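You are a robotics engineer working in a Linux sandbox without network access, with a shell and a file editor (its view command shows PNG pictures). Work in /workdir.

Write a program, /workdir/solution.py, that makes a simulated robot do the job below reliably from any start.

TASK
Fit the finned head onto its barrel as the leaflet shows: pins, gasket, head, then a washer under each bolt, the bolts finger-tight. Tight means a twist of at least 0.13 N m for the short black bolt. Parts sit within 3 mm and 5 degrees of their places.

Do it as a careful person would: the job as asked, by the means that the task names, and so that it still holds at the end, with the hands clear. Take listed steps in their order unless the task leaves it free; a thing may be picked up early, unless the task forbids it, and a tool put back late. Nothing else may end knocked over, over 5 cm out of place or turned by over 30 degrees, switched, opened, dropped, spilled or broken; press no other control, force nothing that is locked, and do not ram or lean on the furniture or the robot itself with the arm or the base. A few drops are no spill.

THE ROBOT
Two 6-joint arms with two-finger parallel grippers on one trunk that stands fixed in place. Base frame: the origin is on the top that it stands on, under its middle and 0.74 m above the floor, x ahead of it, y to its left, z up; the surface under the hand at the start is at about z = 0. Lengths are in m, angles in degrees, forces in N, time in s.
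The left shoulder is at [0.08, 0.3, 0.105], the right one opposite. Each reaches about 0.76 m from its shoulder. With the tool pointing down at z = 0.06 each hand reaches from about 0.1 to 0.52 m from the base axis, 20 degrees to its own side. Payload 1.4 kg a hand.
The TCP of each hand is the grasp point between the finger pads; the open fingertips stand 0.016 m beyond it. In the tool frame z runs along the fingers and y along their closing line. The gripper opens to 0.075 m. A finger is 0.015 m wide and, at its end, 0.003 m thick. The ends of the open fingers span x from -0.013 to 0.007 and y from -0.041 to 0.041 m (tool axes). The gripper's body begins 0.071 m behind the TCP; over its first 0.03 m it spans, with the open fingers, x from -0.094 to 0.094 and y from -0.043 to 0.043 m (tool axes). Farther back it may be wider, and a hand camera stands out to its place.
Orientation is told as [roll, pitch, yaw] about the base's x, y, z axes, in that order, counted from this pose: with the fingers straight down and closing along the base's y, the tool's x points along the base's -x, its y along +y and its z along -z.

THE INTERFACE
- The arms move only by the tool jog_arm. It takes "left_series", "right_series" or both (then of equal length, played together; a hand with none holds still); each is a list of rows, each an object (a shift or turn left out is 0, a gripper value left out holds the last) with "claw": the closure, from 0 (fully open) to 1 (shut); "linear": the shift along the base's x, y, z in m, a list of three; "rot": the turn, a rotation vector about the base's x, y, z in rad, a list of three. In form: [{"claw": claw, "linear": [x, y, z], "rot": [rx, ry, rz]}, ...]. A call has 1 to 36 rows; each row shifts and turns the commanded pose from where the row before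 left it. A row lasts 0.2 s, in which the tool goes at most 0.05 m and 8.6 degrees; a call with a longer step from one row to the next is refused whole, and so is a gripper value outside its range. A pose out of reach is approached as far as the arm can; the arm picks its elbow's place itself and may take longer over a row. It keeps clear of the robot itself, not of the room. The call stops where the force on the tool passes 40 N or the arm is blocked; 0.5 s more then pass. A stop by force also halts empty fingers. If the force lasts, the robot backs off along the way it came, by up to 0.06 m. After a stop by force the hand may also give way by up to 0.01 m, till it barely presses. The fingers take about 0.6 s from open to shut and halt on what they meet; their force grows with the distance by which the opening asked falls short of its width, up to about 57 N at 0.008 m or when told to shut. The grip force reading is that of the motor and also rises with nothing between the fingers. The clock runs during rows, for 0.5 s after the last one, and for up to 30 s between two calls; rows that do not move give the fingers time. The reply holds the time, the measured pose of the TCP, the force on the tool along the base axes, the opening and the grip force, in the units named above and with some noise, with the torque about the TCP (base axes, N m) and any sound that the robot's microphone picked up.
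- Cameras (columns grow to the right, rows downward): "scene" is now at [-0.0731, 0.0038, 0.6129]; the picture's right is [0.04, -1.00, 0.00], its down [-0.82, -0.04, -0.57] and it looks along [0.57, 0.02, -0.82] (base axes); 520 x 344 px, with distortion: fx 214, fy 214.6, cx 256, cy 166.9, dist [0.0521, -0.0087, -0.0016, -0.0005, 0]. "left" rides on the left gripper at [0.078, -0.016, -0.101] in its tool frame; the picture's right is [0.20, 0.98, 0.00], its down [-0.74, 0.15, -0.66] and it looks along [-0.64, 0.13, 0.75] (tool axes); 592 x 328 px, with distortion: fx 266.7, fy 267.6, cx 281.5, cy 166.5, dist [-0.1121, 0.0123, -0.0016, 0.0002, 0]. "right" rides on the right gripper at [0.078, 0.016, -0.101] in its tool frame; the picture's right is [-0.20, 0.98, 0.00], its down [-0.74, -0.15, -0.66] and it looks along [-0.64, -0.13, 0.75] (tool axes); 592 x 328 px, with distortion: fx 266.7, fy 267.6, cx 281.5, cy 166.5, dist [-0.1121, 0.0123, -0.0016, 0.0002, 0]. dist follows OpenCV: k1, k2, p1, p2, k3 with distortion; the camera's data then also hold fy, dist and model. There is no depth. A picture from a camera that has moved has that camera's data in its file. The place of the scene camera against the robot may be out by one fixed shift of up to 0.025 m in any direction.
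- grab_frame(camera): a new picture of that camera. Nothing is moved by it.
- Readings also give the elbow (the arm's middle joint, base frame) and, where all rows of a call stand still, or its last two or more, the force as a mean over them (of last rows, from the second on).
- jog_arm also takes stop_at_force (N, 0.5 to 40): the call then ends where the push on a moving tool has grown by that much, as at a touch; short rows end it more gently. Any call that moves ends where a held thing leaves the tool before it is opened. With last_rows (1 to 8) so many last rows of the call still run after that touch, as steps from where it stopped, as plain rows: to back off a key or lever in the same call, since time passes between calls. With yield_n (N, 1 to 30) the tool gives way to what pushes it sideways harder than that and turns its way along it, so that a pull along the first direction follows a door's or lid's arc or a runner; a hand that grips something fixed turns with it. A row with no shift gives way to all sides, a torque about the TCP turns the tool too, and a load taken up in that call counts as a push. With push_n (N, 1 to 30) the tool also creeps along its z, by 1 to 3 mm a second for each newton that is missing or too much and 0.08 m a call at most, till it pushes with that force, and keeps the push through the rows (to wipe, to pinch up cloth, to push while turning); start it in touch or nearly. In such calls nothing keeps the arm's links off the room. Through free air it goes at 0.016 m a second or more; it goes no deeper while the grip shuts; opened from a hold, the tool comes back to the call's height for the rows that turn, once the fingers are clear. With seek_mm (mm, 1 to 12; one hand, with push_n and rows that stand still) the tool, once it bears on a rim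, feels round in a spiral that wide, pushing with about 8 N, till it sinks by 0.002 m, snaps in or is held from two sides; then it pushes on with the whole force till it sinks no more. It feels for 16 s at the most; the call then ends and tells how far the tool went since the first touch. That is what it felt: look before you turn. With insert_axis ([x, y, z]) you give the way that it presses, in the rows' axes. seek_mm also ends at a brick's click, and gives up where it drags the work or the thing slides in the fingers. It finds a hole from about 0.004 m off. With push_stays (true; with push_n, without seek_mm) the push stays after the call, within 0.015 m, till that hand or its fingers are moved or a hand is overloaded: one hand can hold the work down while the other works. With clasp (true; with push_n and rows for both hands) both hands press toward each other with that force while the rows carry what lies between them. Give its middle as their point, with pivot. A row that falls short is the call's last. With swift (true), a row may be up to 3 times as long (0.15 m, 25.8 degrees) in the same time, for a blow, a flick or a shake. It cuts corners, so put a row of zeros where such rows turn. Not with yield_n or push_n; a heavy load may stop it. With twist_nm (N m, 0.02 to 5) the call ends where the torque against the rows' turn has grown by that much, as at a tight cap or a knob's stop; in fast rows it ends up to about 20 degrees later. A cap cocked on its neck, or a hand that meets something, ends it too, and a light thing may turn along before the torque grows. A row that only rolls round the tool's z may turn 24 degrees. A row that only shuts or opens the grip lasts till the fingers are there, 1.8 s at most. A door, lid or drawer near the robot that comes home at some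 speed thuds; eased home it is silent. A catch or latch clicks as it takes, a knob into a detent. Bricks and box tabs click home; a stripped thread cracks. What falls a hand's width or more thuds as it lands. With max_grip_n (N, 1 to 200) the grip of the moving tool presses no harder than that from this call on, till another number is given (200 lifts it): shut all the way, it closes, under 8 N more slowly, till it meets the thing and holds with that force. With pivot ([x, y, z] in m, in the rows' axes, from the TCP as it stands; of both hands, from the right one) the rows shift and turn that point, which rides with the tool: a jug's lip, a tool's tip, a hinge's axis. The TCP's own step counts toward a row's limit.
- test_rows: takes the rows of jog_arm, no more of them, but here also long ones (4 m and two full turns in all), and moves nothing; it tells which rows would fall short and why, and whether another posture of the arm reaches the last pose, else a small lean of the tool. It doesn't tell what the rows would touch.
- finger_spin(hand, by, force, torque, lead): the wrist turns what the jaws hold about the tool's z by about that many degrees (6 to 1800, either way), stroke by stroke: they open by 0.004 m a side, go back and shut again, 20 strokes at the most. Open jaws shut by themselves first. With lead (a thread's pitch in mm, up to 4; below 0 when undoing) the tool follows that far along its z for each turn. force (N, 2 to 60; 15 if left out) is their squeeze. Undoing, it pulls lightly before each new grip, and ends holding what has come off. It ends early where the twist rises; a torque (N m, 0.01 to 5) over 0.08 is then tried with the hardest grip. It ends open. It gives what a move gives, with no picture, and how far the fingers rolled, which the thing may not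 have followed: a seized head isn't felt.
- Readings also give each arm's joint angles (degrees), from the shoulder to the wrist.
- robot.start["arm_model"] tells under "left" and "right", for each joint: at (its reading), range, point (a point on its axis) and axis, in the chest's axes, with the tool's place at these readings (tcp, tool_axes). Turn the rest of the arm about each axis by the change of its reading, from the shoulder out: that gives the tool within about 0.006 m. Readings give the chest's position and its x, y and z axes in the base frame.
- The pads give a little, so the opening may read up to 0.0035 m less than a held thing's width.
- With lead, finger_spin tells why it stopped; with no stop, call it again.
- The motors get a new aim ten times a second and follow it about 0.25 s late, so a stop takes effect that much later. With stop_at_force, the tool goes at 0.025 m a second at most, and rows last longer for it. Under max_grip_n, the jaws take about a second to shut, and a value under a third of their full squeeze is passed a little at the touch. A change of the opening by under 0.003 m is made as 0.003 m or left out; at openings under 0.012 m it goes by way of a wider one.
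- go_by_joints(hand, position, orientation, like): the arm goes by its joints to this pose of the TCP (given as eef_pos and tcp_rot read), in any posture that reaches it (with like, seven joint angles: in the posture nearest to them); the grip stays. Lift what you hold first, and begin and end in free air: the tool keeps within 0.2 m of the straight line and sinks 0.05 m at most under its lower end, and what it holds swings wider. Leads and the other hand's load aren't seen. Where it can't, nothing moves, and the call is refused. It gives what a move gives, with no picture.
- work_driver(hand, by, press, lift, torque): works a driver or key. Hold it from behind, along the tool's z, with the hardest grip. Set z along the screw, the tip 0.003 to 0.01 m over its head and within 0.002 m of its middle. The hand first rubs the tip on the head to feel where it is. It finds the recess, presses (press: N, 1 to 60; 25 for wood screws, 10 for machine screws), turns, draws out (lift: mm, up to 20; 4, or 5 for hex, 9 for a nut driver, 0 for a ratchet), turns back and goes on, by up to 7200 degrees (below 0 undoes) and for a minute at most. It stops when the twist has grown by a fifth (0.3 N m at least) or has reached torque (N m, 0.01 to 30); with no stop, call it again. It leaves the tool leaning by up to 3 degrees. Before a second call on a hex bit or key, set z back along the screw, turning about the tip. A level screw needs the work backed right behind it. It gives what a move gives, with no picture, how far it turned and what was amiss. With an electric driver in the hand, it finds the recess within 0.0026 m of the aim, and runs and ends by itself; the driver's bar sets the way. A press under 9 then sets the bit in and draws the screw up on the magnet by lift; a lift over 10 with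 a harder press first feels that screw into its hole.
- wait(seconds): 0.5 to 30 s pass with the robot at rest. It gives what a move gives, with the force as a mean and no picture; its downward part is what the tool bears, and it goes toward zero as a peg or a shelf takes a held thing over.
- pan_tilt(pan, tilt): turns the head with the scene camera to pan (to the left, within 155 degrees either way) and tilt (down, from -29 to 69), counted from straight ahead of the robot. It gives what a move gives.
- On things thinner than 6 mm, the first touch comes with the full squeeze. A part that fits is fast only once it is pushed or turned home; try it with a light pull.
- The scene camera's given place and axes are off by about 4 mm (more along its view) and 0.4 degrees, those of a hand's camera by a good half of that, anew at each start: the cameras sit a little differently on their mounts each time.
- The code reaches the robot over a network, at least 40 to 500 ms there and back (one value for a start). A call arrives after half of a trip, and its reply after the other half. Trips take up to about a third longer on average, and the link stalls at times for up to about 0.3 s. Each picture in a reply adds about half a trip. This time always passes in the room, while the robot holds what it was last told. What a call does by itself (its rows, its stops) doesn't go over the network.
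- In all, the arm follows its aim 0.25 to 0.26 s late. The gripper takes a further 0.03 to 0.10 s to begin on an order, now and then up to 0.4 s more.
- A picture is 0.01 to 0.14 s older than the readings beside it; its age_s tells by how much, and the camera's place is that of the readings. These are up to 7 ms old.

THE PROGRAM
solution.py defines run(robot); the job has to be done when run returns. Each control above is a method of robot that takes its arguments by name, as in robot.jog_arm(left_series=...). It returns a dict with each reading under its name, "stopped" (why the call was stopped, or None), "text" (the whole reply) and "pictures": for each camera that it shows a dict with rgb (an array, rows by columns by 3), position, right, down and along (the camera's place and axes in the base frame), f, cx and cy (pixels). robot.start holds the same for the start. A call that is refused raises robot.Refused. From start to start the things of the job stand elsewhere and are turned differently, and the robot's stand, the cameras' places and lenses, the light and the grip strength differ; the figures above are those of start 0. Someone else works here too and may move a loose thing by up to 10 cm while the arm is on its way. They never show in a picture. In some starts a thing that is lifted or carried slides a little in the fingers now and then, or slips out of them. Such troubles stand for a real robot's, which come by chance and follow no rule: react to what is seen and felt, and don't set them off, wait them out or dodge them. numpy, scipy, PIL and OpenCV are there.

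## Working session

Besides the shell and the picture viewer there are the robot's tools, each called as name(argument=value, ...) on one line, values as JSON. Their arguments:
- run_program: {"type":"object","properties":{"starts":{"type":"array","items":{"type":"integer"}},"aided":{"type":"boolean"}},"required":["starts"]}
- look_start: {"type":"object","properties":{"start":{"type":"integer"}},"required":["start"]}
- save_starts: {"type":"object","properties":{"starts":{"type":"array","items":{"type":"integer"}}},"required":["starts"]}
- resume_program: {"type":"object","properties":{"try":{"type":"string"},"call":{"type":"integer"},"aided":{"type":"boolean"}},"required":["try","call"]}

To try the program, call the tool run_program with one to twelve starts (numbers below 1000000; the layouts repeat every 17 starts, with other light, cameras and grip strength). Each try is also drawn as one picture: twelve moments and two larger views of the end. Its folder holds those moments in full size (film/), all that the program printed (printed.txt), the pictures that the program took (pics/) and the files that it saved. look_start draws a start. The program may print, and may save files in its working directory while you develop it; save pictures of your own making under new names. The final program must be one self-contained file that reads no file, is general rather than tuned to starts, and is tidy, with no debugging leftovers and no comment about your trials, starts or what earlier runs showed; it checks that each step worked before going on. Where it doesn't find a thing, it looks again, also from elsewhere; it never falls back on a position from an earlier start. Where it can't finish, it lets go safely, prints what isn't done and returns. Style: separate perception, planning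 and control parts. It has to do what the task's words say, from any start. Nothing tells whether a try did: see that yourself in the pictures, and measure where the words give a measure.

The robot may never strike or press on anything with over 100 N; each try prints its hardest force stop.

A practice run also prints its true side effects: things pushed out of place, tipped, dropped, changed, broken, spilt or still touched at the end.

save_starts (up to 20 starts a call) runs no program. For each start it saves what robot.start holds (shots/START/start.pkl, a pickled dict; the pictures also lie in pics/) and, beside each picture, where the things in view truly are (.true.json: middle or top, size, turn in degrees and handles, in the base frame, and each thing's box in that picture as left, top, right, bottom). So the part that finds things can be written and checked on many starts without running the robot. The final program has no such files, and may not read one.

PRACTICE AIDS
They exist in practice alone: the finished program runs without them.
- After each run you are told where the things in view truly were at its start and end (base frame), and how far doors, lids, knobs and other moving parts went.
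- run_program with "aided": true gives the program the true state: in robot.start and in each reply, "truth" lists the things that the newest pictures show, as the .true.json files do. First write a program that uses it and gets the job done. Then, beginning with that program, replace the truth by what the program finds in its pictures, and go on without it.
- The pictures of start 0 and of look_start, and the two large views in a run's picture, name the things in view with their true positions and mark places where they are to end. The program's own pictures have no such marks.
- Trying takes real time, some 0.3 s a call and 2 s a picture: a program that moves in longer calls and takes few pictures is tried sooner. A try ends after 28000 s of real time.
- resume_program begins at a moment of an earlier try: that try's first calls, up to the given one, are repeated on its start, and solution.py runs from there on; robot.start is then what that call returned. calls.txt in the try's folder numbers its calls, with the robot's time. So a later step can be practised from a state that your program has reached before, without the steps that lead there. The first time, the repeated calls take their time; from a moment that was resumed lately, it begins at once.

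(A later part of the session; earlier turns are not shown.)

```bash
cd /workdir/dev; ls; diff -rq m m_053; wc -l final_053.py ../solution.py; cp final_053.py ../solution.py; cmp final_053.py ../solution.py && echo restored
```

```text
b1.py
b2.py
b3.py
b4.py
b5.py
b6.py
base0.py
bench_20.pkl
bench_21.pkl
bench_24.pkl
bench_25.pkl
bench_27.pkl
bench_29.pkl
bench_30.pkl
bench_32.pkl
bench_33.pkl
build.sh
chk.py
e1.py
e2.py
e3.py
e4.py
e5.py
e6.py
e7.py
ed.py
f1.py
f2.py
f3.py
f4.py
fake.py
final.py
final.sh
final_053.py
fing.pkl
fitkin.py
fitmodel.py
fm2.py
fr1.py
fr2.py
fr3.py
g1.py
g2.py
g3.py
g4.py
g5.py
g6.py
g7.py
g8.py
g9.py
harness.py
kin.py
l10.py
l11.py
l12.py
l13.py
l14.py
l15.py
l16.py
l2.py
l3.py
l4.py
l5.py
l6.py
l7.py
l8.py
l9.py
l9b.py
l9p.py
lay.py
lean.pkl
lib.py
lint.py
m
m_041
m_045
m_046
m_047
m_050
m_051
m_052
m_053
mont.py
off.py
order.txt
p1.py
p2.py
p3.py
p4.out
p4.py
p5.py
p6.py
p7.py
p8.py
p9.py
prep.py
prep2.py
res.sh
scenes.pkl
show.sh
sum.sh
sv_20.pkl
sv_21.pkl
sv_24.pkl
sv_25.pkl
sv_27.pkl
sv_29.pkl
sv_30.pkl
sv_32.pkl
sv_33.pkl
sv_35.pkl
sv_36.pkl
sv_37.pkl
sv_38.pkl
sv_39.pkl
sv_40.pkl
sv_41.pkl
sv_42.pkl
sv_43.pkl
sv_44.pkl
sv_46.pkl
sv_47.pkl
t1.py
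t2.py
t3.py
t4.py
t5.py
t6.py
t7.py
v1.py
v_a.py
vis0.py
x1.py
x10.py
x11.py
x12.py
x13.py
x14.py
x15.py
x16.py
x17.py
x18.py
x19.py
x2.py
x20.py
x3.py
x4.py
x5.py
x6.py
x7.py
x8.py
x9.py
xlib.py
xr.py
  2836 final_053.py
  3015 ../solution.py
  5851 total
restored
```

```bash
cd /workdir/dev; cat m/f_grip.py; cat p9.py
```

```text
# ---------------------------------------------------------------- planning: grips

PAD = np.array([(x, 0, z) for z in np.arange(3, 15.5, 0.5) for x in np.arange(6, -16, -0.5)
                if z < 14.4 + 0.16 * x and x > -6.5 - 0.88 * (13.5 - z)]) * MM
HOVER, SPIN_OPENING, DETOUR_COST = 0.06, 0.031, 1.5
# Leans of a hand along a rod that lies, each with the point of the pads that is at the rod's axis.
SIDE_LEANS = [(0, 0, 0.011), (-12, 0, 0.011), (20, 0.002, 0.011), (34, 0.0036, 0.0118), (-28, -0.003, 0.0102)]

# Where the parts belong, counted from the barrel; the bolts as they rest before they are turned.
HEAD_TOP = GASKET_THICKNESS + BOSS_HEIGHT
TIGHT_BOLT_Z, LOOSE_BOLT_RISE, THREAD_LEAD = HEAD_TOP + WASHER_THICKNESS - SHANK_LENGTH, 0.0065, 0.0015
SEATS = {"pin": [shift(x, y, -PIN_DEPTH) for x, y in PIN_HOLES],
         "gasket": [shift(0, 0, GASKET_THICKNESS)], "head": [shift(0, 0, GASKET_THICKNESS)],
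         "washer": [shift(x, y, HEAD_TOP) for x, y in BOLT_HOLES],
         "bolt": [shift(x, y, TIGHT_BOLT_Z + LOOSE_BOLT_RISE) for x, y in BOLT_HOLES]}
# How high over its seat a part first meets the stack, and how high over it the fingers let go.
FITTING = {"pin": (0.012, 0.0), "gasket": (0.012, 0.005), "head": (0.01, 0.0), "washer": (0.0, 0.001),
           "bolt": (0.0385, 0.008)}


class Grip:
    """A way to hold a part: the hand's pose in the part's frame, its opening before, the width after, and a cost.

    In a tight spot the open hand may come down aside or askew; the fingers then draw the part into line as they close.
    """

    def __init__(self, pose, opening, width, cost=0.0, offset=np.eye(4)):
        self.pose, self.opening, self.width, self.cost = pose, opening, width, cost
        self.open_pose = offset @ pose


def pinch(lean, floor, top, depth=1.0):
    """The hand leaning on a round part, its fingertips down to a floor and at most a depth past the part's axis."""
    pose, side = tool_pose((0, 0, 0), 0, lean), np.sign(lean)
    pad = place(pose, PAD)
    rise = floor - pad[:, 2].min()
    past = pad[:, 0] * side
    return shift(-side * max(past[pad[:, 2] + rise < top].mean(), past.max() - depth), 0, rise) @ pose


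def end_grips(floor, top, opening, width, depths, blind_cost):
    """Grips on a rod's upper end; with the hand leaning backward, its camera looks along the rod and misses the tip."""
    upright_grips = [Grip(pinch(lean, floor, top), opening, width, abs(lean - 22) / 60) for lean in (5, 15, 25, 35)]
    return upright_grips + [Grip(pinch(lean, floor, top, depth), opening, width, cost + 0.4 * k) for k, depth in enumerate(depths)
                            for lean, cost in ((44, 0.5), (52, 0.6), (60, 0.9), (-36, blind_cost), (-45, blind_cost))]


def side_grips(name, places, opening, width):
    """Grips across a rod that lies, good only for laying it down elsewhere."""
    def is_free(pose, gap_width):
        fingers = place(pose, np.vstack(both_fingers(FINGER_SKIN, gap_width)))
        return min(block.distance(fingers).min() for block in Thing(name, np.eye(4)).blocks()) > 0
    grips = []
    for (k, s), heading, (lean, x, z) in itertools.product(enumerate(places), (0, 180), SIDE_LEANS):
        pose = shift(0, 0, s) @ turn(1, -90) @ tool_pose((0, 0, 0), heading, lean) @ shift(-x, 0, -z)
        if is_free(pose, width + 0.003):
            cost = k / 10 + abs(lean) / 100 + 0.8 * (abs(lean) > 20)
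            grips.append(Grip(pose, opening, width, cost))
            grips += [Grip(pose, opening, width, cost + 1.2, shift(0, aside)) for aside in (-0.0035, 0.0035)]
            skewed = [Grip(pose, opening + wider, width, cost + 1.5 + abs(skew) / 25, shift(0, 0, s) @ turn(0, skew) @ shift(0, 0, -s))
                      for skew, wider in ((-22, 0.008), (22, 0.008), (-42, 0.02), (42, 0.02))]
            grips += [grip for grip in skewed if k < 3 and is_free(grip.open_pose, grip.opening - 0.004)]
    return grips


def length_grips(length):
    """Grips on both ends of a rod that lies, for where its sides can't be got at."""
    return [Grip(shift(0, 0, length / 2) @ turn(1, -90) @ tool_pose((0, 0, 0), heading, lean) @ shift(-x, 0, -z),
                 length + 0.012, length - 0.001, 0.8 + lean / 80)
            for heading in (90, 270) for lean, x, z in ((0, 0, 0.011), (20, 0.002, 0.012), (40, 0.0042, 0.0127))]


# Where the fingers take the gasket, one in its bore and one outside: the place, the width there and the hand's heading.
GASKET_HOLDS = [(x, y, width, heading + half_turn) for half_turn in (0, 180)
                for x, y, width, heading in ((0.0414, -0.003, 0.028, 90), (-0.0414, -0.003, 0.028, 90), (0, 0.0394, 0.024, 0))]
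# For a gasket that lies flat on something, which the fingertips touch before they close.
FLAT_GRIPS = [Grip(upright(x, y, 0, heading) @ pinch(lean, -0.0008, 0.001), 0.043, width, 2 + abs(lean) / 20)
              for lean in (-6, 4, 14, 24) for x, y, width, heading in GASKET_HOLDS]
GRIPS = {"pin": end_grips(0.0135, PIN_LENGTH, 0.02, 0.0085, (0.0038,), 1.2),
         "bolt": end_grips(0.049, BOLT_LENGTH, 0.028, 0.0177, (0.008, 0.006), 4.5),
         "washer": [Grip(pinch(lean, floor, WASHER_THICKNESS), 0.032, 0.022, cost + lean / 25)
                    for lean in (0, 8, 16, 24, 32) for floor, cost in ((-0.0013, 0), (0.0012, 0.8))],
         "gasket": [Grip(tool_pose((x, y, -0.001), heading, lean) @ shift(0.002, 0, -0.0095), 0.043, width, abs(lean - 12) / 60)
                    for lean in (0, 10, 20, 30) for x, y, width, heading in GASKET_HOLDS] + FLAT_GRIPS,
         "head": [Grip(tool_pose((0, 0, 0.046), heading, lean) @ shift(*-PINCH), 0.044, 0.0274, abs(lean - 22) / 60)
                  for lean in (5, 15, 25, 33) for heading in range(0, 360, 15)]}
DETOUR_GRIPS = {"head": GRIPS["head"], "gasket": [],
                "washer": GRIPS["washer"] + [Grip(pinch(lean, 0.0007, WASHER_THICKNESS), 0.032, 0.022, 2.5) for lean in (42, 52)],
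                "pin": side_grips("pin", (0.012,), 0.019, 0.0085) + length_grips(PIN_LENGTH) + GRIPS["pin"][4:],
                "bolt": side_grips("bolt", (0.029, 0.022, 0.015, 0.008), 0.018, 0.008) + side_grips("bolt", (0.056,), 0.028, 0.0177)
                + length_grips(BOLT_LENGTH) + GRIPS["bolt"][4:]}


def like_poses(name, pose):
    """The poses in which a part looks the same."""
    if name in FRONTS:
        return [pose]
    ends = [np.eye(4)] if name == "bolt" else [np.eye(4), shift(0, 0, BODIES[name][0][3]) @ turn(1, 180)]
    return [pose @ end @ turn(2, spin) for end in ends for spin in range(0, 360, 10)]


class Transfer:
    """A plan for one arm to take a part with a grip and to set it down: on its seat or, as a detour, at a rest."""

    def __init__(self, arm, grip, start, goal, cost, rest=None):
        self.arm, self.grip, self.start, self.goal, self.cost = arm, grip, start, goal, cost
        self.rest, self.held = rest, inv(grip.pose)


class GripPlanner:
    """Chooses how an arm takes and sets down a part among the given obstacles."""

    def __init__(self, arm, name, seat, blocks, failed=()):
        self.arm, self.name, self.seat, self.blocks, self.failed = arm, name, seat, blocks, failed
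        self.rooms, self.settings = {}, {}

    def cost(self, grip):
        """A grip costs more once it has gone wrong, and a little more once anything has with this arm."""
        return grip.cost + sum(0.25 + 0.5 * (plan.grip is grip) for plan in self.failed if plan.arm is self.arm)

    def easiest(self, grip, poses, lift, raised=0.0):
        """The cost of the easiest of a part's poses for a grip, and that pose."""
        if grip.opening not in self.rooms:
            self.rooms[grip.opening] = Room(self.arm.kin, self.blocks, grip.opening)
        room, best = self.rooms[grip.opening], (np.inf, None)
        for pose in poses:
            hand = shift(0, 0, raised) @ pose @ (grip.pose if raised else grip.open_pose)
            if hand[2, 2] < -0.45 and abs(hand[2, 1]) < 0.37 or self.name == "gasket" and hand[2, 2] < -0.3:
                cost = room.strain(hand, lift) + 5 * hand[2, 1] ** 2
                cost += 2 * sum(norm(gap(hand, plan.start @ plan.grip.open_pose) / spread(10, 15)) < 1 for plan in self.failed)
                if cost < best[0]:
                    eye = place(shift(0, 0, 0.03) @ hand, self.arm.kin.mount[:3, 3])
                    cost += 1.5 * (1 - in_sight(eye, place(pose, CORES.get(self.name, [Z * 0.05])) + 0.004 * Z,
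                                                self.blocks).mean()) * (raised == 0)
                best = min(best, (cost, pose), key=lambda b: b[0])
        return best

    def taking(self, grip, pose):
        return self.easiest(grip, like_poses(self.name, pose), HOVER)

    def setting(self, grip):
        if grip not in self.settings:
            entry, release = FITTING[self.name]
            self.settings[grip] = self.easiest(grip, like_poses(self.name, self.seat)[:36], entry - release + 0.03, release + 0.003)
        return self.settings[grip]

    def transfer(self, start, limit):
        """The cheapest plan to bring the part from a pose to its seat, if one costs less than a limit."""
        best = None
        for cost, grip in sorted(((self.cost(grip), grip) for grip in GRIPS[self.name]), key=lambda g: g[0]):
            take, first = self.taking(grip, start) if cost < limit else (np.inf, None)
            put, last = self.setting(grip) if cost + take < limit else (np.inf, None)
            if cost + take + put < limit:
                limit = cost + take + put
                best = Transfer(self.arm, grip, first, last, limit)
        return best

    def free_spots(self, other_arm=None, count=8):
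        """Flat places with room round them, the handiest for this arm and the one that follows first."""
        spots = box_corners(np.arange(0.16, 0.47, 0.02), np.arange(-0.38, 0.39, 0.02), [0])
        ground = [block for block in self.blocks if block.top < 0.01]
        levels = heights(ground, spots[:, None] + ring(0, 0.017 if self.name == "washer" else 0.04, 8))
        spots[:, 2] = levels.max(1)
        room = np.min([block.distance(spots + 0.008 * Z) for block in self.blocks if block not in ground], 0)
        stretch = np.max([np.abs(norm(spots - arm.kin.base, axis=1) - 0.29) for arm in (self.arm, other_arm or self.arm)], 0)
        merit = (np.minimum(room, 0.065) - 0.12 * stretch + 0.005 * (spots[:, 2] > 0)
                 - (np.ptp(levels, axis=1) > 0.001) - (room < 0.04) - (stretch > 0.17))
        for _ in range(count):
            if merit.max() > -0.5:
                spot = spots[merit.argmax()]
                merit[norm(spots - spot, axis=1) < 0.05] = -1
                yield spot, ground

    def rests(self, start, other_arm):
        """Groups of poses in which a part may be laid down: a large one turned where it is, a small one on a free spot."""
        if self.name in FRONTS:
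            near = [block for block in self.blocks if block.top > start[2, 3] + 0.001]
            for rest in (start @ turn(2, yaw) for yaw in (90, -90, 60, -60, 120, -120, 30, -30, 150, -150)):
                body = skin(Thing(self.name, rest).blocks()[0].corners(), 0.01)
                if min(block.distance(body).min() for block in near) > 0.003:
                    yield [rest]
        else:
            yaws = np.arange(0, 360, 20.0)
            for spot, ground in self.free_spots(other_arm):
                yield lying(self.name, ground, np.tile(spot, (len(yaws), 1)), yaws) if self.name in KEELS else [shift(*spot)]

    def laying(self, grip, rest):
        poses = [rest, rest @ turn(2, 180)] if lies(rest) else like_poses(self.name, rest)[:36]
        return self.easiest(grip, poses, HOVER, 0.002)

    def first_holds(self, start, limit, count):
        """The cheapest ways to take a part for a detour: their costs, the part's poses and the grips."""
        takings = []
        for grip in sorted(DETOUR_GRIPS[self.name], key=self.cost):
            cost = DETOUR_COST + self.cost(grip)
            take, first = self.taking(grip, start) if cost < limit else (np.inf, None)
            if cost + take < limit:
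                takings = sorted(takings + [(cost + take, first, grip)], key=lambda taking: taking[0])[:count]
                limit = takings[-1][0] if len(takings) == count else limit
        return takings

    def detour(self, start, onward_planner, limit):
        """The cheapest plan to lay a part down so that the next planner's arm can take it as its seat needs."""
        least = min(onward_planner.cost(grip) + onward_planner.setting(grip)[0] for grip in GRIPS[self.name])
        takings, best = self.first_holds(start, limit - least, 40 if self.name in FRONTS else 8), None
        for rests in self.rests(start, onward_planner.arm) if takings else []:
            for rest in rests:
                onward = onward_planner.transfer(rest, min(limit - takings[0][0], least + 3))
                for take, first, grip in takings if onward else []:
                    put, last = self.laying(grip, rest) if take + onward.cost < limit else (np.inf, None)
                    if take + put + onward.cost < limit:
                        limit = take + put + onward.cost
                        best = Transfer(self.arm, grip, first, last, limit, rest)
            if best and best.cost < takings[0][0] + least + 1.2:
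                break
        return best


def spinning(kin, blocks, top):
    """The cost, the lean and the first and last heading of the best strokes for turning a bolt with its top here."""
    room, headings, best = Room(kin, blocks, SPIN_OPENING), azimuth(kin, top) + np.arange(105, -106, -15), (np.inf,)
    for lean in (6, 13, 20, 27, 34, 41):
        strains = [room.strain(spin_pose(top, heading, lean), 0.03) for heading in headings]
        for steps in (8, 12):
            for k in range(len(headings) - steps):
                cost = max(strains[k:k + steps + 1]) + lean / 30 + 0.3 * (steps == 8)
                best = min(best, (cost, lean, headings[k], headings[k + steps]))
    return best


def spin_pose(top, heading, lean):
    return upright(*top, heading) @ pinch(lean, -0.008, 0)
exec(open('off.py').read())
import sys,collections
def setup(run,ck,name):
    j=load(run,ck)
    L=[l for l in log(run)[1:] if any(t[0]==name and abs(t[1][2,2])<.95 for t in l[3].get('things',[]))]
    x=L[len(L)//2][3]
    class P: pass
    p=P(); p.x=x; j.bench=bench_at(p); return j,j.bench[name]
def why(room,pose,lift):
    f=np.minimum(*[room.gaps(place(shift(0,0,up)@pose,room.fingers),0.005) for up in (0,0.008)])
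    if f.min()<-.0012: return 'fingers%d'%f.argmin()
    q,a=room.kin.solve(pose,4,1),room.kin.solve(shift(0,0,lift)@pose,3,1)
    if q is None: return 'ik'
    if a is None: return 'ik above'
    r=room.all_gaps(q,.02)[len(room.blocks):]
    if r.min()<.004: return 'rest%d/%d'%(r.argmin()//len(room.blocks),r.argmin()%len(room.blocks))
    return 'ok'
if __name__=='__main__':
  for run,ck,name in (('054_start168','s2','gasket'),('054_start165','s3','head')):
    j,part=setup(run,ck,name); print(run,part.pose[:3,3],'normal',part.pose[:3,2],'yaw',yaw_of(part.pose),'barrel',yaw_of(j.bench['barrel'].pose))
    for arm in j.arms:
        pl=GripPlanner(arm,name,j.seat(name,0),j.obstacles(arm,[part],PARKED)); C=collections.Counter()
        for g in GRIPS[name]:
            room=Room(arm.kin,pl.blocks,g.opening); hand=part.pose@g.open_pose
            ang=hand[2,2]<-.45 and abs(hand[2,1])<.37 or name=='gasket' and hand[2,2]<-.3
            C[(bool(ang),why(room,hand,HOVER),bool(pl.setting(g)[0]<20))]+=1
        print(' ',arm.side,dict(C))
```

```bash
cd /workdir/dev; cat m/i_job.py
```

```text
# ---------------------------------------------------------------- control: the job

GRIP_FORCE = {"pin": 35, "gasket": 35, "head": 200, "washer": 22, "bolt": 45}
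# How many millimetres from its mark a part may be when it is lowered, and where else it is tried if it doesn't go in.
AIM_SLACK = {"pin": 0.6, "gasket": 0.5, "head": 0.5, "washer": 0.6, "bolt": 0.6}
OTHER_AIMS = np.array([(0, 0), (0, 0), (1.3, 0), (-1.3, 0), (0, 1.3), (0, -1.3)]) * MM
EMPTY_WIDTH, WIDTH_SLACK, SPIN_GRIP, WASHER_SHORT = 0.004, 0.0034, 25, 0.0006
# The twists that tell of a bolt's coming home and that prove it tight in spite of the joints' friction,
# and the turn by which its thread is used up.
RISING_TWIST, TIGHT_TWIST, USUAL_TURN = 0.125, 0.3, 1700


class Job(Workplace):
    """Fits the parts one by one, and checks each."""

    def __init__(self, robot):
        super().__init__(robot)
        self.tried, self.taken_from, self.watching_from = {}, None, None
        self.turned = [0] * len(BOLT_HOLES)

    # -- taking a part

    def is_on_stack(self, part):
        return self.bench.is_over_stack(part.middle)

    def best_plan(self, parts, goal, tried, squeeze):
        """Of some parts, the one that is easiest to bring to a goal and the plan for it, or None."""
        options = [(part, [GripPlanner(arm, part.name, goal, self.obstacles(arm, [part], PARKED, squeeze), tried)
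                           for arm in self.nearer_first(part.pose[:3, 3])]) for part in parts]
        searches = [(part, functools.partial(planner.transfer, part.pose)) for part, planners in options for planner in planners]
        searches += [(part, functools.partial(planner.detour, part.pose, onward))
                     for part, planners in options for planner in planners for onward in planners]
        best, limit = None, 25
        for part, search_under in searches:
            plan = search_under(limit)
            if plan:
                best, limit = (part, plan), plan.cost - 0.3
        return best

    def plan(self, name, seat, tried):
        """The loose part to bring to a seat next, and the plan for it; if need be, the hand squeezes past tall things."""
        goal = self.bench["barrel"].pose @ seat
        parts = [part for part in self.bench.all(name) if self.is_on_stack(part)] or self.bench.all(name)
        best = self.best_plan(parts, goal, tried, 0.0) or self.best_plan(parts, goal, tried, 0.0035)
        if best is None:
            self.lose(parts[0])
            raise Trouble(f"no grip reaches the {name}")
        say('PLAN', name, best[1].arm.side, 'cost %.1f' % best[1].cost, 'detour' * (best[1].rest is not None), 'at', best[0].middle * 1e3, 'tilt %.0f -> %.0f' % tuple(np.arcsin(-(p @ best[1].grip.pose)[2, 0]) / DEG for p in (best[1].start, best[1].goal)))  # DEV
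        return best

    def look_again(self, part, pictures):
        """Where pictures from close by show a loose part to be now, or None."""
        if part.name in FRONTS:
            shape, leeway = self.bench.shape(part), spread(4, 1.5)
            fit = track(pictures, part.pose, shape, leeway, (8, 6, 4, 3, 2, 2))
            fit = fit if fit.score > 0.7 else locate(pictures[-1], [part.pose], shape, 40)
            say('   look', part.name, 'score %.2f shown %.2f' % (fit.score, fit.shown), untwist(inv(part.pose) @ fit.pose) / U6)  # DEV
            return fit.pose if fit.score > 0.6 and fit.shown > 0.25 else None
        core, others = place(part.pose, CORES[part.name]), self.bench.blocks([part])
        pictures = [picture for picture in pictures if in_sight(picture.pose[:3, 3], core, others).mean() > 0.3]
        if not pictures:     # it is hidden, so only the fingers can tell
            say('   hidden')  # DEV
            return part.pose
        found = PartFinder(part.name, pictures, self.bench, self.is_on_stack(part)).confirm(part.pose)
        return found and found.pose

    def lose(self, part):
        """Notes that a part isn't where it was taken to be."""
        self.bench.things.remove(part)
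        self.bench.disproved.append(part)
        if part.trust > 0.75:
            self.last_seen[part.name] = part.middle

    def approach(self, part, plan):
        """Brings the open hand round a part, looking twice on the way; tells whether the plan still holds."""
        arm, grip, pictures = plan.arm, plan.grip, []
        landmarks = [thing for thing in self.bench.all(*LANDMARKS[:1 if self.is_on_stack(part) else None]) if thing is not part]
        back = plan.start[:3, 2] if part.name == "gasket" else Z     # a gasket may lean on something
        self.go(arm, arm.kin.solve(shift(*HOVER * back) @ plan.start @ grip.open_pose, 0.5), width=max(grip.opening, 0.045))
        for height in (0.022, 0):
            pictures.append(self.aligned_picture(arm, landmarks)[0])
            pose = self.look_again(part, pictures)
            if pose is None:
                self.withdraw(arm)
                self.lose(part)
                raise Trouble(f"a {part.name} isn't where it was")
            part.pose = pose
            start = min(like_poses(part.name, pose), key=lambda p: norm(p - plan.start))
            change, plan.start = gap(plan.start, start), start
            if norm(change[:3]) > 0.005 or norm(change[3:]) > 10 * DEG:
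                self.withdraw(arm)
                return False
            hand = start @ grip.open_pose
            if height:
                arm.slide(shift(*height * back) @ hand, 0.3, width=grip.opening)
        arm.settle(shift(*(arm.pose - hand)[:3, 3] @ back * back) @ hand, slack=1.2, height_slack=4, twist_slack=3, rounds=4)
        arm.slide(hand)
        if norm(gap(hand, arm.pose)[:3]) < 0.009:
            arm.settle(hand, slack=1.0, height_slack=0.9, twist_slack=3, rounds=4)
        say('   at grip', gap(hand, arm.pose) / U6, 'F', arm.force)  # DEV
        if norm(gap(hand, arm.pose)[:3]) > 0.0045:
            raise Trouble(f"the hand doesn't get to the {part.name}")
        return True

    def take(self, part, plan):
        arm, grip = plan.arm, plan.grip
        if grip in FLAT_GRIPS:
            arm.lower(0.003)
            say('   touched down', gap(plan.start @ grip.pose, arm.pose) / U6, 'F', arm.force)  # DEV
        arm.grip(0, GRIP_FORCE[part.name])
        if part.name == "washer" and arm.width > grip.width + WIDTH_SLACK / 2:     # it has caught the boss as well
            arm.grip(grip.opening)
            arm.settle(shift(0, 0, 0.0013) @ arm.pose, slack=1.2, height_slack=0.5, rounds=4)
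            arm.grip(0, GRIP_FORCE[part.name])
        say('   gripped', arm.width)  # DEV
        if abs(arm.width - grip.width) > WIDTH_SLACK:
            arm.grip(grip.opening)
            self.withdraw(arm)
            self.lose(part)
            raise Trouble(f"the fingers didn't close on the {part.name} as planned")
        self.bench.things.remove(part)
        self.calibration.forget(part)
        self.bench.disproved += [copy.copy(part)] * (part.name == "bolt" and not lies(part.pose))
        offset = place(inv(arm.pose) @ plan.start @ grip.pose, PINCH) - PINCH
        plan.held = part.pose = shift(offset[0], 0, offset[2]) @ inv(grip.pose)
        arm.part, part.trust, self.taken_from = part, 1.0, plan.start
        arm.rise(HOVER)
        self.check_hold(arm)

    @staticmethod
    def check_hold(arm):
        if arm.width < EMPTY_WIDTH:
            raise Trouble(f"the {arm.part.name} has slipped out of the fingers")

    def let_go(self, arm, opening, height=0.0):
        """Opens the hand; the part counts as missing till it is seen again."""
        part, arm.part = arm.part, None
        part.pose = arm.pose @ part.pose
        self.last_seen[part.name] = part.middle
        arm.rest()
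        arm.grip(opening)
        if height:
            arm.rise(height)
        return part

    def set_down(self, arm, hand, opening):
        """Carries the part in hand to where it rests when the hand has a certain pose, and lets go of it."""
        self.go(arm, arm.kin.solve(shift(0, 0, HOVER) @ hand, 0))
        self.check_hold(arm)
        self.aligned_picture(arm, self.bench.all(*LANDMARKS), [block.corners() for block in arm.part.blocks(arm.pose)])
        arm.slide(shift(0, 0, 0.006) @ hand)
        arm.settle(shift(0, 0, 0.006) @ hand, slack=1.5, rounds=3)
        arm.lower(0.009)
        return self.let_go(arm, opening, HOVER)

    def lay_down(self, plan):
        """Lays the part in hand on the free spot of a detour."""
        part = self.set_down(plan.arm, plan.goal @ inv(plan.held), plan.grip.opening)
        part.pose = shift(*(part.middle - Thing(part.name, plan.rest).middle)[:2]) @ plan.rest
        self.bench.things.append(part)

    def fetch(self, name, seat, tried):
        """Takes a part in hand in such a way that it can be fitted; gives the plan."""
        for _ in range(6):
            part, plan = self.plan(name, seat, tried)
            tried.append(plan)
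            if self.approach(part, plan):
                self.take(part, plan)
                if plan.rest is None:
                    return plan
                self.lay_down(plan)
            tried.pop()
        raise Trouble(f"no hold was got on a {name}")

    # -- fitting it

    def post_watcher(self, arm, hand):
        """Sets the other arm's camera where it will see the part in hand over the stack, across this hand's own view.

        Where there is no room for it, the part is fitted without.
        """
        watcher, part = arm.partner, arm.part
        postures = [arm.kin.solve(shift(0, 0, up) @ hand, 0) for up in (0, 0.025)]
        marks = place(hand @ part.pose, marks_of(part.name)[:None if part.name in FRONTS else 3])
        own_eye, here = place(hand, arm.kin.mount[:3, 3]), watcher.kin.true(watcher.q) @ watcher.kin.mount

        def liking(camera):
            rays = unit((marks.mean(0) - [camera[:3, 3], own_eye]) * (1, 1, 0))
            return (part.name not in FRONTS) * abs(np.cross(*rays)[2]) + 0.12 * np.allclose(camera, here)

        def allowed(q):
            return all(min(self.apart(watcher, q, other_q), self.apart(arm, other_q, q)) > 0.022 for other_q in postures)
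        cover = arm_blocks(arm.kin, postures[0], arm.width) + self.bench.blocks()
        drawn_back = arm.kin.solve(shift(*0.08 * unit((arm.kin.base - hand[:3, 3])[:2]), 0.03) @ hand)
        for waiting in (arm.q, drawn_back, PARKED):
            if waiting is drawn_back and (waiting is None or self.room(arm).round_all(waiting) < 0.02):
                continue
            say('   waiting', waiting) if waiting is drawn_back or waiting is PARKED else 0  # DEV
            with contextlib.suppress(NoRoom):
                self.go(arm, waiting)
                hulls = arm.hulls() + [block.corners() for block in part.blocks(arm.pose)]
                self.view_stack(watcher, marks, cover, hulls, liking, allowed)
                self.watching_from = watcher.q
                return

    def stack_pictures(self, arm, part):
        """The picture that a hand takes of a part over the stack, and the other hand's if that is watching."""
        watcher, hulls = arm.partner, [block.corners() for block in part.blocks()]
        pictures = [arm.picture() if part.name in FRONTS else self.aligned_picture(arm, [self.bench["barrel"]], hulls)[0]]
        if self.watching_from is not None and np.abs(watcher.q - self.watching_from).max() < 3:
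            body = [block.corners() for block in arm_blocks(arm.kin, arm.q, arm.width)[4:6]]
            pictures.append(watcher.picture().without(arm.hulls() + body))
        return pictures

    def measure(self, plan, fit_part=True):
        """Sets the hand's pose right by the stack, and finds how the part sits in the hand."""
        arm, part = plan.arm, plan.arm.part
        self.check_hold(arm)
        pictures = self.stack_pictures(arm, Thing(part.name, arm.pose @ part.pose))
        if not fit_part:
            return
        shape, first = self.bench.shape(Thing(part.name, arm.pose @ plan.held)), pictures[:1 if part.name in FRONTS else 2]
        fit = fit_in_hand(first, arm.pose, plan.held, shape)
        if fit.score < 0.6:
            slipped = fit_slipped(first, arm.pose, plan.held, shape)
            say('   slipped?', 'support %.2f -> %.2f' % (fit.support, slipped.support), untwist(inv(plan.held) @ slipped.pose) / U6)  # DEV
            if slipped.support > fit.support + 0.12:
                fit, plan.held = slipped, slipped.pose
        if fit.score < (0.5 if part.name in FRONTS else 0.28):
            raise Trouble(f"the {part.name} isn't seen in the hand")
        if part.name in FRONTS:
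            say('   own fit %.2f %.2f' % (fit.score, fit.shown), untwist(inv(plan.held) @ fit.pose) / U6)  # DEV
            plan.held = fit.pose
            fit = track(pictures[-1:], arm.pose @ fit.pose, shape, spread(1.5, 0.4), (4, 3, 2, 2))
            fit.pose = inv(arm.pose) @ fit.pose
        part.pose = fit.pose if fit.score > 0.5 else plan.held
        say('   measure', part.name, 'score %.2f shown %.2f' % (fit.score, fit.shown), untwist(inv(plan.held) @ fit.pose) / U6, dev_miss(Thing(part.name, arm.pose @ part.pose)))  # DEV

    def line_up(self, plan, mark):
        """Brings the part to a mark over its seat, by what the cameras see."""
        arm, part = plan.arm, plan.arm.part
        slack = AIM_SLACK[part.name]
        for _ in range(5):
            if not arm.settle(mark @ inv(part.pose), part.pose[:3, 3], slack, 1.2, 0.45 if part.name in FRONTS else 6):
                arm.lower(-0.003)
                mark = shift(0, 0, 0.001) @ mark
            self.measure(plan, fit_part=part.name != "pin")
            miss = gap(arm.pose @ part.pose, mark) / spread(1, 1)
            say('   miss', miss, dev_miss(Thing(part.name, arm.pose @ part.pose)))  # DEV
            if norm(miss[:2]) < slack + 0.15 and abs(miss[2]) < 2 and norm(miss[3:5]) < 2 and (part.name not in FRONTS or abs(miss[5]) < 0.6):
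                return
        if norm(miss[:2]) > 2:
            raise Trouble(f"the {part.name} can't be brought over its seat")

    @staticmethod
    def bring_down(plan):
        """Lowers the part in hand into its seat, feeling for the way where it catches; tells whether it is in."""
        arm, part = plan.arm, plan.arm.part
        entry, release = FITTING[part.name]

        def height():
            return (arm.pose @ part.pose - plan.goal)[2, 3]

        def aside():
            return norm((arm.pose @ part.pose - plan.goal)[:2, 3])

        def is_in():
            return height() < max(release + 0.0035, entry - 0.009) and aside() < 0.007
        is_bolt = part.name == "bolt"
        if is_bolt:     # step by step, since it drags its washer along if it is pressed down beside the hole
            arm.lower(height() - entry + 0.007)
            say('   entered to %.1f' % (height() * 1e3), 'F', arm.force, (arm.pose @ part.pose - plan.goal)[:2, 3] * 1e3)  # DEV
            if height() > entry - 0.003:
                return False
            arm.lower(0.007)
            say('   further to %.1f' % (height() * 1e3), 'F', arm.force, (arm.pose @ part.pose - plan.goal)[:2, 3] * 1e3)  # DEV
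        if not is_bolt or is_in():
            arm.lower(height() - max(release, entry - 0.014) + 0.0035)
            say('   lowered to %.1f' % (height() * 1e3), 'F', arm.force, (arm.pose @ part.pose - plan.goal)[:2, 3] * 1e3, arm.width)  # DEV
        for _ in range(2):
            if part.name != "gasket" and not is_in() and aside() < (0.003 if is_bolt else 0.005):
                arm.feel_for_hole()
                say('   sought to %.1f' % (height() * 1e3), (arm.pose @ part.pose - plan.goal)[:2, 3] * 1e3, arm.width)  # DEV
        if not is_in():
            return False
        if height() > release + 0.0035:
            arm.rise(release - height())
        return True

    def fit_in(self, plan, hole):
        """Carries the part in hand to its seat, lowers it in and lets go."""
        arm, part = plan.arm, plan.arm.part
        entry = FITTING[part.name][0]

        def hand(height):
            return shift(0, 0, entry + height) @ plan.goal @ inv(part.pose)
        self.watching_from = None
        if part.name != "washer":
            self.post_watcher(arm, hand(0.004))
        self.go(arm, arm.kin.solve(hand(0.022), 0), speed=0.5 if part.name == "head" else 0.7)
        for aside in OTHER_AIMS:
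            self.measure(plan)
            dev_fault(part.name)  # DEV
            overhang = -place(inv(part.pose), np.vstack(both_fingers(FINGER_EDGE, arm.width)))[:, 2].min()
            height = max(0.0035, 0.0026 + overhang) if part.name == "washer" else 0.0035
            arm.slide(hand(height + 0.001))
            mark = plan.goal @ shift(*aside, entry + height)
            if part.name == "washer":
                say('   height %.1f' % (height * 1e3))  # DEV
                mark[:2, 3] += WASHER_SHORT * unit((arm.pose @ arm.kin.mount - mark)[:2, 3])
                mark[:2, 3] += DEV.get('off', 0) * unit(RANDOM.normal(size=2)) * (len(self.tried.get(("washer", hole), [])) < 2)  # DEV
            if part.name == "bolt": mark[:2, 3] += DEV.get('boff', 0) * unit(RANDOM.normal(size=2)) * (DEV.setdefault(('b', hole), part) is part and not DEV.get(('c', hole))); DEV['c', hole] = 1  # DEV
            self.line_up(plan, mark)
            if part.name == "washer" or self.bring_down(plan):
                return self.let_go(arm, plan.grip.opening, 0.04)
            arm.rise((hand(0.022) - arm.pose)[2, 3])
            if part.name == "bolt":
                self.follow_washer(plan, hole)
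        raise Trouble(f"the {part.name} doesn't go in")

    def follow_washer(self, plan, hole):
        """Aims the bolt in hand anew at its washer, which it may have pushed."""
        washer, seat = self.fitted("washer", hole), self.seat("washer", hole)
        pose = find_on_stack(self.stack_pictures(plan.arm, Thing("bolt", plan.arm.pose @ plan.arm.part.pose)), "washer", seat)
        if not is_seated("washer", pose, seat):
            raise Trouble("a washer has been pushed aside")
        washer.pose = shift(*(inv(seat) @ pose)[:2, 3]) @ SEATS["washer"][hole]
        plan.goal[:2, 3] = pose[:2, 3]

    def seat(self, name, hole):
        return self.bench["barrel"].pose @ SEATS[name][hole]

    def accept(self, name, hole, pose):
        """Counts a part as fitted if it has been seen on its seat; tells whether it has."""
        if not is_seated(name, pose, self.seat(name, hole)):
            return False
        aside = (inv(self.seat(name, hole)) @ pose)[:2, 3] * (name == "washer")
        self.bench["barrel"].fitted.append(Thing(name, shift(*aside) @ SEATS[name][hole]))
        return True

    def glance_at_seat(self, arm, name, hole):
        """Tells whether the cameras, from where they are, see a part on its seat."""
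        pictures = self.stack_pictures(arm, Thing(name, self.seat(name, hole)))
        return self.accept(name, hole, find_on_stack(pictures[-1:] if name in FRONTS else pictures, name, self.seat(name, hole)))

    def look_at_seat(self, name, hole):
        """Tells whether a part is on its seat, as seen from two sides; notes one that is elsewhere on the stack."""
        pictures = self.seat_pictures(Thing(name, self.seat(name, hole)))
        pose = find_on_stack(pictures, name, self.seat(name, hole))
        if self.accept(name, hole, pose):
            return True
        if pose is not None:
            self.bench.things.append(Thing(name, pose))
        elif name not in FRONTS:
            self.note_parts(name, pictures, self.bench["barrel"].pose[:3, 3], 0.065, on_stack=True)
        return False

    # -- mishaps

    def withdraw(self, arm):
        """Lifts a hand clear of what is round it."""
        for _ in range(3):
            if self.room(arm).round_all(arm.q) > 0.012:
                return
            try:
                arm.rise(0.03)
            except Trouble:
                arm.travel([Room.lifted(arm.q, 5)])

    def put_away(self, arm):
        """Sets the part in hand down where it was taken from or, if that was a rack's hole, on a free spot."""
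        part = arm.part
        hands = [self.taken_from @ inv(part.pose)] if part.name not in RACK_HOLES or lies(self.taken_from) else []
        for spot, _ in GripPlanner(arm, part.name, None, self.obstacles(arm)).free_spots() if part.name not in FRONTS else []:
            hand = turn(2, azimuth(arm.kin, spot) - azimuth(arm.kin, arm.pose[:3, 3])) @ arm.pose
            points = np.vstack([*(block.corners() for block in part.blocks(hand)), place(hand, FINGER_EDGE)])
            hands.append(shift(*spot - np.r_[place(hand, PINCH)[:2], points[:, 2].min()]) @ hand)
        hand = next((hand for hand in hands if all(arm.kin.solve(shift(0, 0, up) @ hand, 1) is not None for up in (0, HOVER))), None)
        if hand is None:
            raise Trouble(f"there is no place to put the {part.name} down")
        rest = hand @ part.pose
        self.set_down(arm, hand, min(arm.width + 0.012, OPEN_WIDTH))
        if part.name not in FRONTS:
            self.bench.things.append(Thing(part.name, rest))

    def recover(self):
        """Frees the hands after a mishap."""
        for arm in self.arms:
            if arm.part:
                arm.rest()
            if arm.part and arm.width < EMPTY_WIDTH:
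                self.let_go(arm, 0.02)
            elif not arm.part and arm.is_shut:
                arm.grip(arm.width + 0.012)
            self.withdraw(arm)
            if arm.part:
                self.put_away(arm)
        if self.doubts_barrel:
            self.doubts_barrel = False
            self.find_barrel_again()

    # -- one part after the other

    def fitted(self, name, hole):
        return min((part for part in self.bench["barrel"].fitted if part.name == name),
                   key=lambda part: norm((part.pose - SEATS[name][hole])[:3, 3]))

    def aim_for(self, name, hole):
        """Where a part is brought down: a bolt has to pass its washer, which may lie a little aside."""
        aside = (self.fitted("washer", hole).pose - SEATS[name][hole])[:2, 3] if name == "bolt" else np.zeros(2)
        return shift(*aside - unit(aside) * min(norm(aside) / 2, 0.0006)) @ SEATS[name][hole]

    def check_washer(self, hole):
        """Sets a washer right again if a bolt has pushed it aside."""
        self.bench["barrel"].fitted.remove(self.fitted("washer", hole))
        self.last_seen["washer"] = self.seat("washer", hole)[:3, 3]
        self.persist(self.fit_part, "washer", hole, tries=5)

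    def fit_part(self, name, hole):
        """Makes one try at fitting a part."""
        tried = self.tried.setdefault((name, hole), [])
        if self.missing(name) and self.bench.is_over_stack(self.last_seen[name]) and self.look_at_seat(name, hole):
            return
        if self.missing(name):
            (self.search_for_plate if name in FRONTS else self.search_for)(name)
        if name == "bolt" and tried and not any(map(self.is_on_stack, self.bench.all(name))):
            self.check_washer(hole)
        plan = self.fetch(name, self.aim_for(name, hole), tried)
        self.fit_in(plan, hole)
        if not (self.glance_at_seat(plan.arm, name, hole) or self.look_at_seat(name, hole)):
            raise Trouble(f"the {name} isn't on its seat")

    # -- turning the bolts

    def plan_strokes(self, bolt, top):
        """The arm that turns a bolt best, its hand's lean, and the headings at which each stroke begins and ends."""
        barrel = self.bench["barrel"]
        barrel.fitted.remove(bolt)
        plans = [(*spinning(arm.kin, self.obstacles(arm, other_at=PARKED), top), arm) for arm in self.arms]
        barrel.fitted.append(bolt)
        cost, *strokes, arm = min(plans, key=lambda plan: plan[0])
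        if not strokes:
            raise Failure("no arm can turn a bolt")
        say('SPIN', arm.side, 'cost %.1f' % cost, strokes[0], strokes[1] - strokes[2])  # DEV
        return arm, *strokes

    def tighten(self, hole):
        """Turns a bolt down stroke by stroke; near the end of its thread, each stroke feels for the twist."""
        barrel, bolt = self.bench["barrel"], self.fitted("bolt", hole)
        tight = shift(0, 0, -LOOSE_BOLT_RISE) @ SEATS["bolt"][hole]
        top = place(barrel.pose @ tight, BOLT_LENGTH * Z)
        arm, lean, first, last = self.plan_strokes(bolt, top)

        def hand(heading, up=0.0):
            return spin_pose(top + Z * (up + max(LOOSE_BOLT_RISE - self.turned[hole] / 360 * THREAD_LEAD, 0)), heading, lean)

        def stroke(step):
            return [arm.solve(hand(heading)) for heading in np.linspace(first, last, round((first - last) / step) + 1)]
        self.park(arm.partner)
        self.go(arm, arm.kin.solve(hand(first, 0.03), 0), width=SPIN_OPENING)
        self.doubts_barrel = not self.aligned_picture(arm, [barrel])[1]
        arm.slide(hand(first))
        near_end = self.turned[hole] > 0
        while True:
            arm.settle(hand(first), slack=2.5, height_slack=2, twist_slack=8, rounds=3)
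            if near_end and self.feels_tight(arm, stroke(6)):
                break
            self.turned[hole] += first - last
            if not near_end:
                arm.sweep(stroke(15), 0, SPIN_GRIP)
            say('   stroke', '%.0f' % self.turned[hole], 'w', arm.width, 'Tz', arm.torque[2], (place(arm.pose, PINCH) - place(hand(last), PINCH)) * 1e3, 'F', arm.force)  # DEV
            if not self.holds_bolt(arm):
                raise Trouble("the fingers don't hold the bolt's head")
            if self.turned[hole] > 2 * USUAL_TURN:
                self.turned[hole] = 0
                raise Trouble("a bolt doesn't get tight")
            near_end = arm.torque[2] > RISING_TWIST or self.turned[hole] + first - last > USUAL_TURN
            arm.sweep(stroke(15)[::-1], SPIN_OPENING)
        arm.grip(SPIN_OPENING)
        arm.rise(0.04)
        bolt.pose = tight
        down = Thing("bolt", barrel.pose @ tight)
        if (stands_proud(self.stack_pictures(arm, down), down.pose)
                and stands_proud(self.seat_pictures(Thing("bolt", shift(0, 0, 0.015) @ down.pose)), down.pose)):
            raise Trouble("a bolt is stuck before it is down")

    @staticmethod
    def holds_bolt(arm):
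        return 0.013 < arm.width < 0.022

    def feels_tight(self, arm, way):
        """Turns a bolt in small steps with a firm grip; tells whether the twist rises as at a tight bolt."""
        arm.grip(0, GRIP_FORCE["bolt"])
        for last, q in zip(way, way[1:]):
            arm.run([arm.dragging(q, q - last)] * 2)
            say('      twist', arm.torque[2], arm.width)  # DEV
            if arm.torque[2] > TIGHT_TWIST and self.holds_bolt(arm):
                arm.rest()
                return True
        return False

    # -- the whole job

    def persist(self, step, *arguments, tries=3):
        """Tries a step till it works."""
        for attempt in range(tries):
            try:
                if attempt:
                    self.recover()
                return step(*arguments)
            except Failure:
                raise
            except Exception as trouble:
                print(f"trying again, because {trouble}")
                dev_retry(True)  # DEV
        raise Failure("it went wrong again and again")

    def clear_hands(self):
        """Lets go of all, and takes the hands out of the way."""
        self.recover()
        for arm in self.arms:
            self.park(arm)


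def run(robot):
    job = Job(robot)
    steps = [("look at the hands", job.look_at_hands), ("find the parts", lambda: job.persist(job.survey))]
    steps += [(f"fit {name} {hole + 1}", functools.partial(job.persist, job.fit_part, name, hole, tries=10))
              for name in ("pin", "gasket", "head", "washer", "bolt") for hole in range(len(SEATS[name]))]
    steps += [(f"tighten bolt {hole + 1}", functools.partial(job.persist, job.tighten, hole, tries=5)) for hole in (0, 2, 1, 3)]
    try:
        while steps:
            steps[0][1]()
            steps.pop(0)
    except Exception as failure:
        print(f"giving up, because {failure}")
    try:
        job.persist(job.clear_hands)
    except Failure:
        steps.append(("clear the hands", None))
    print("not done: " + ", ".join(name for name, _ in steps) if steps else "the job is done")
```

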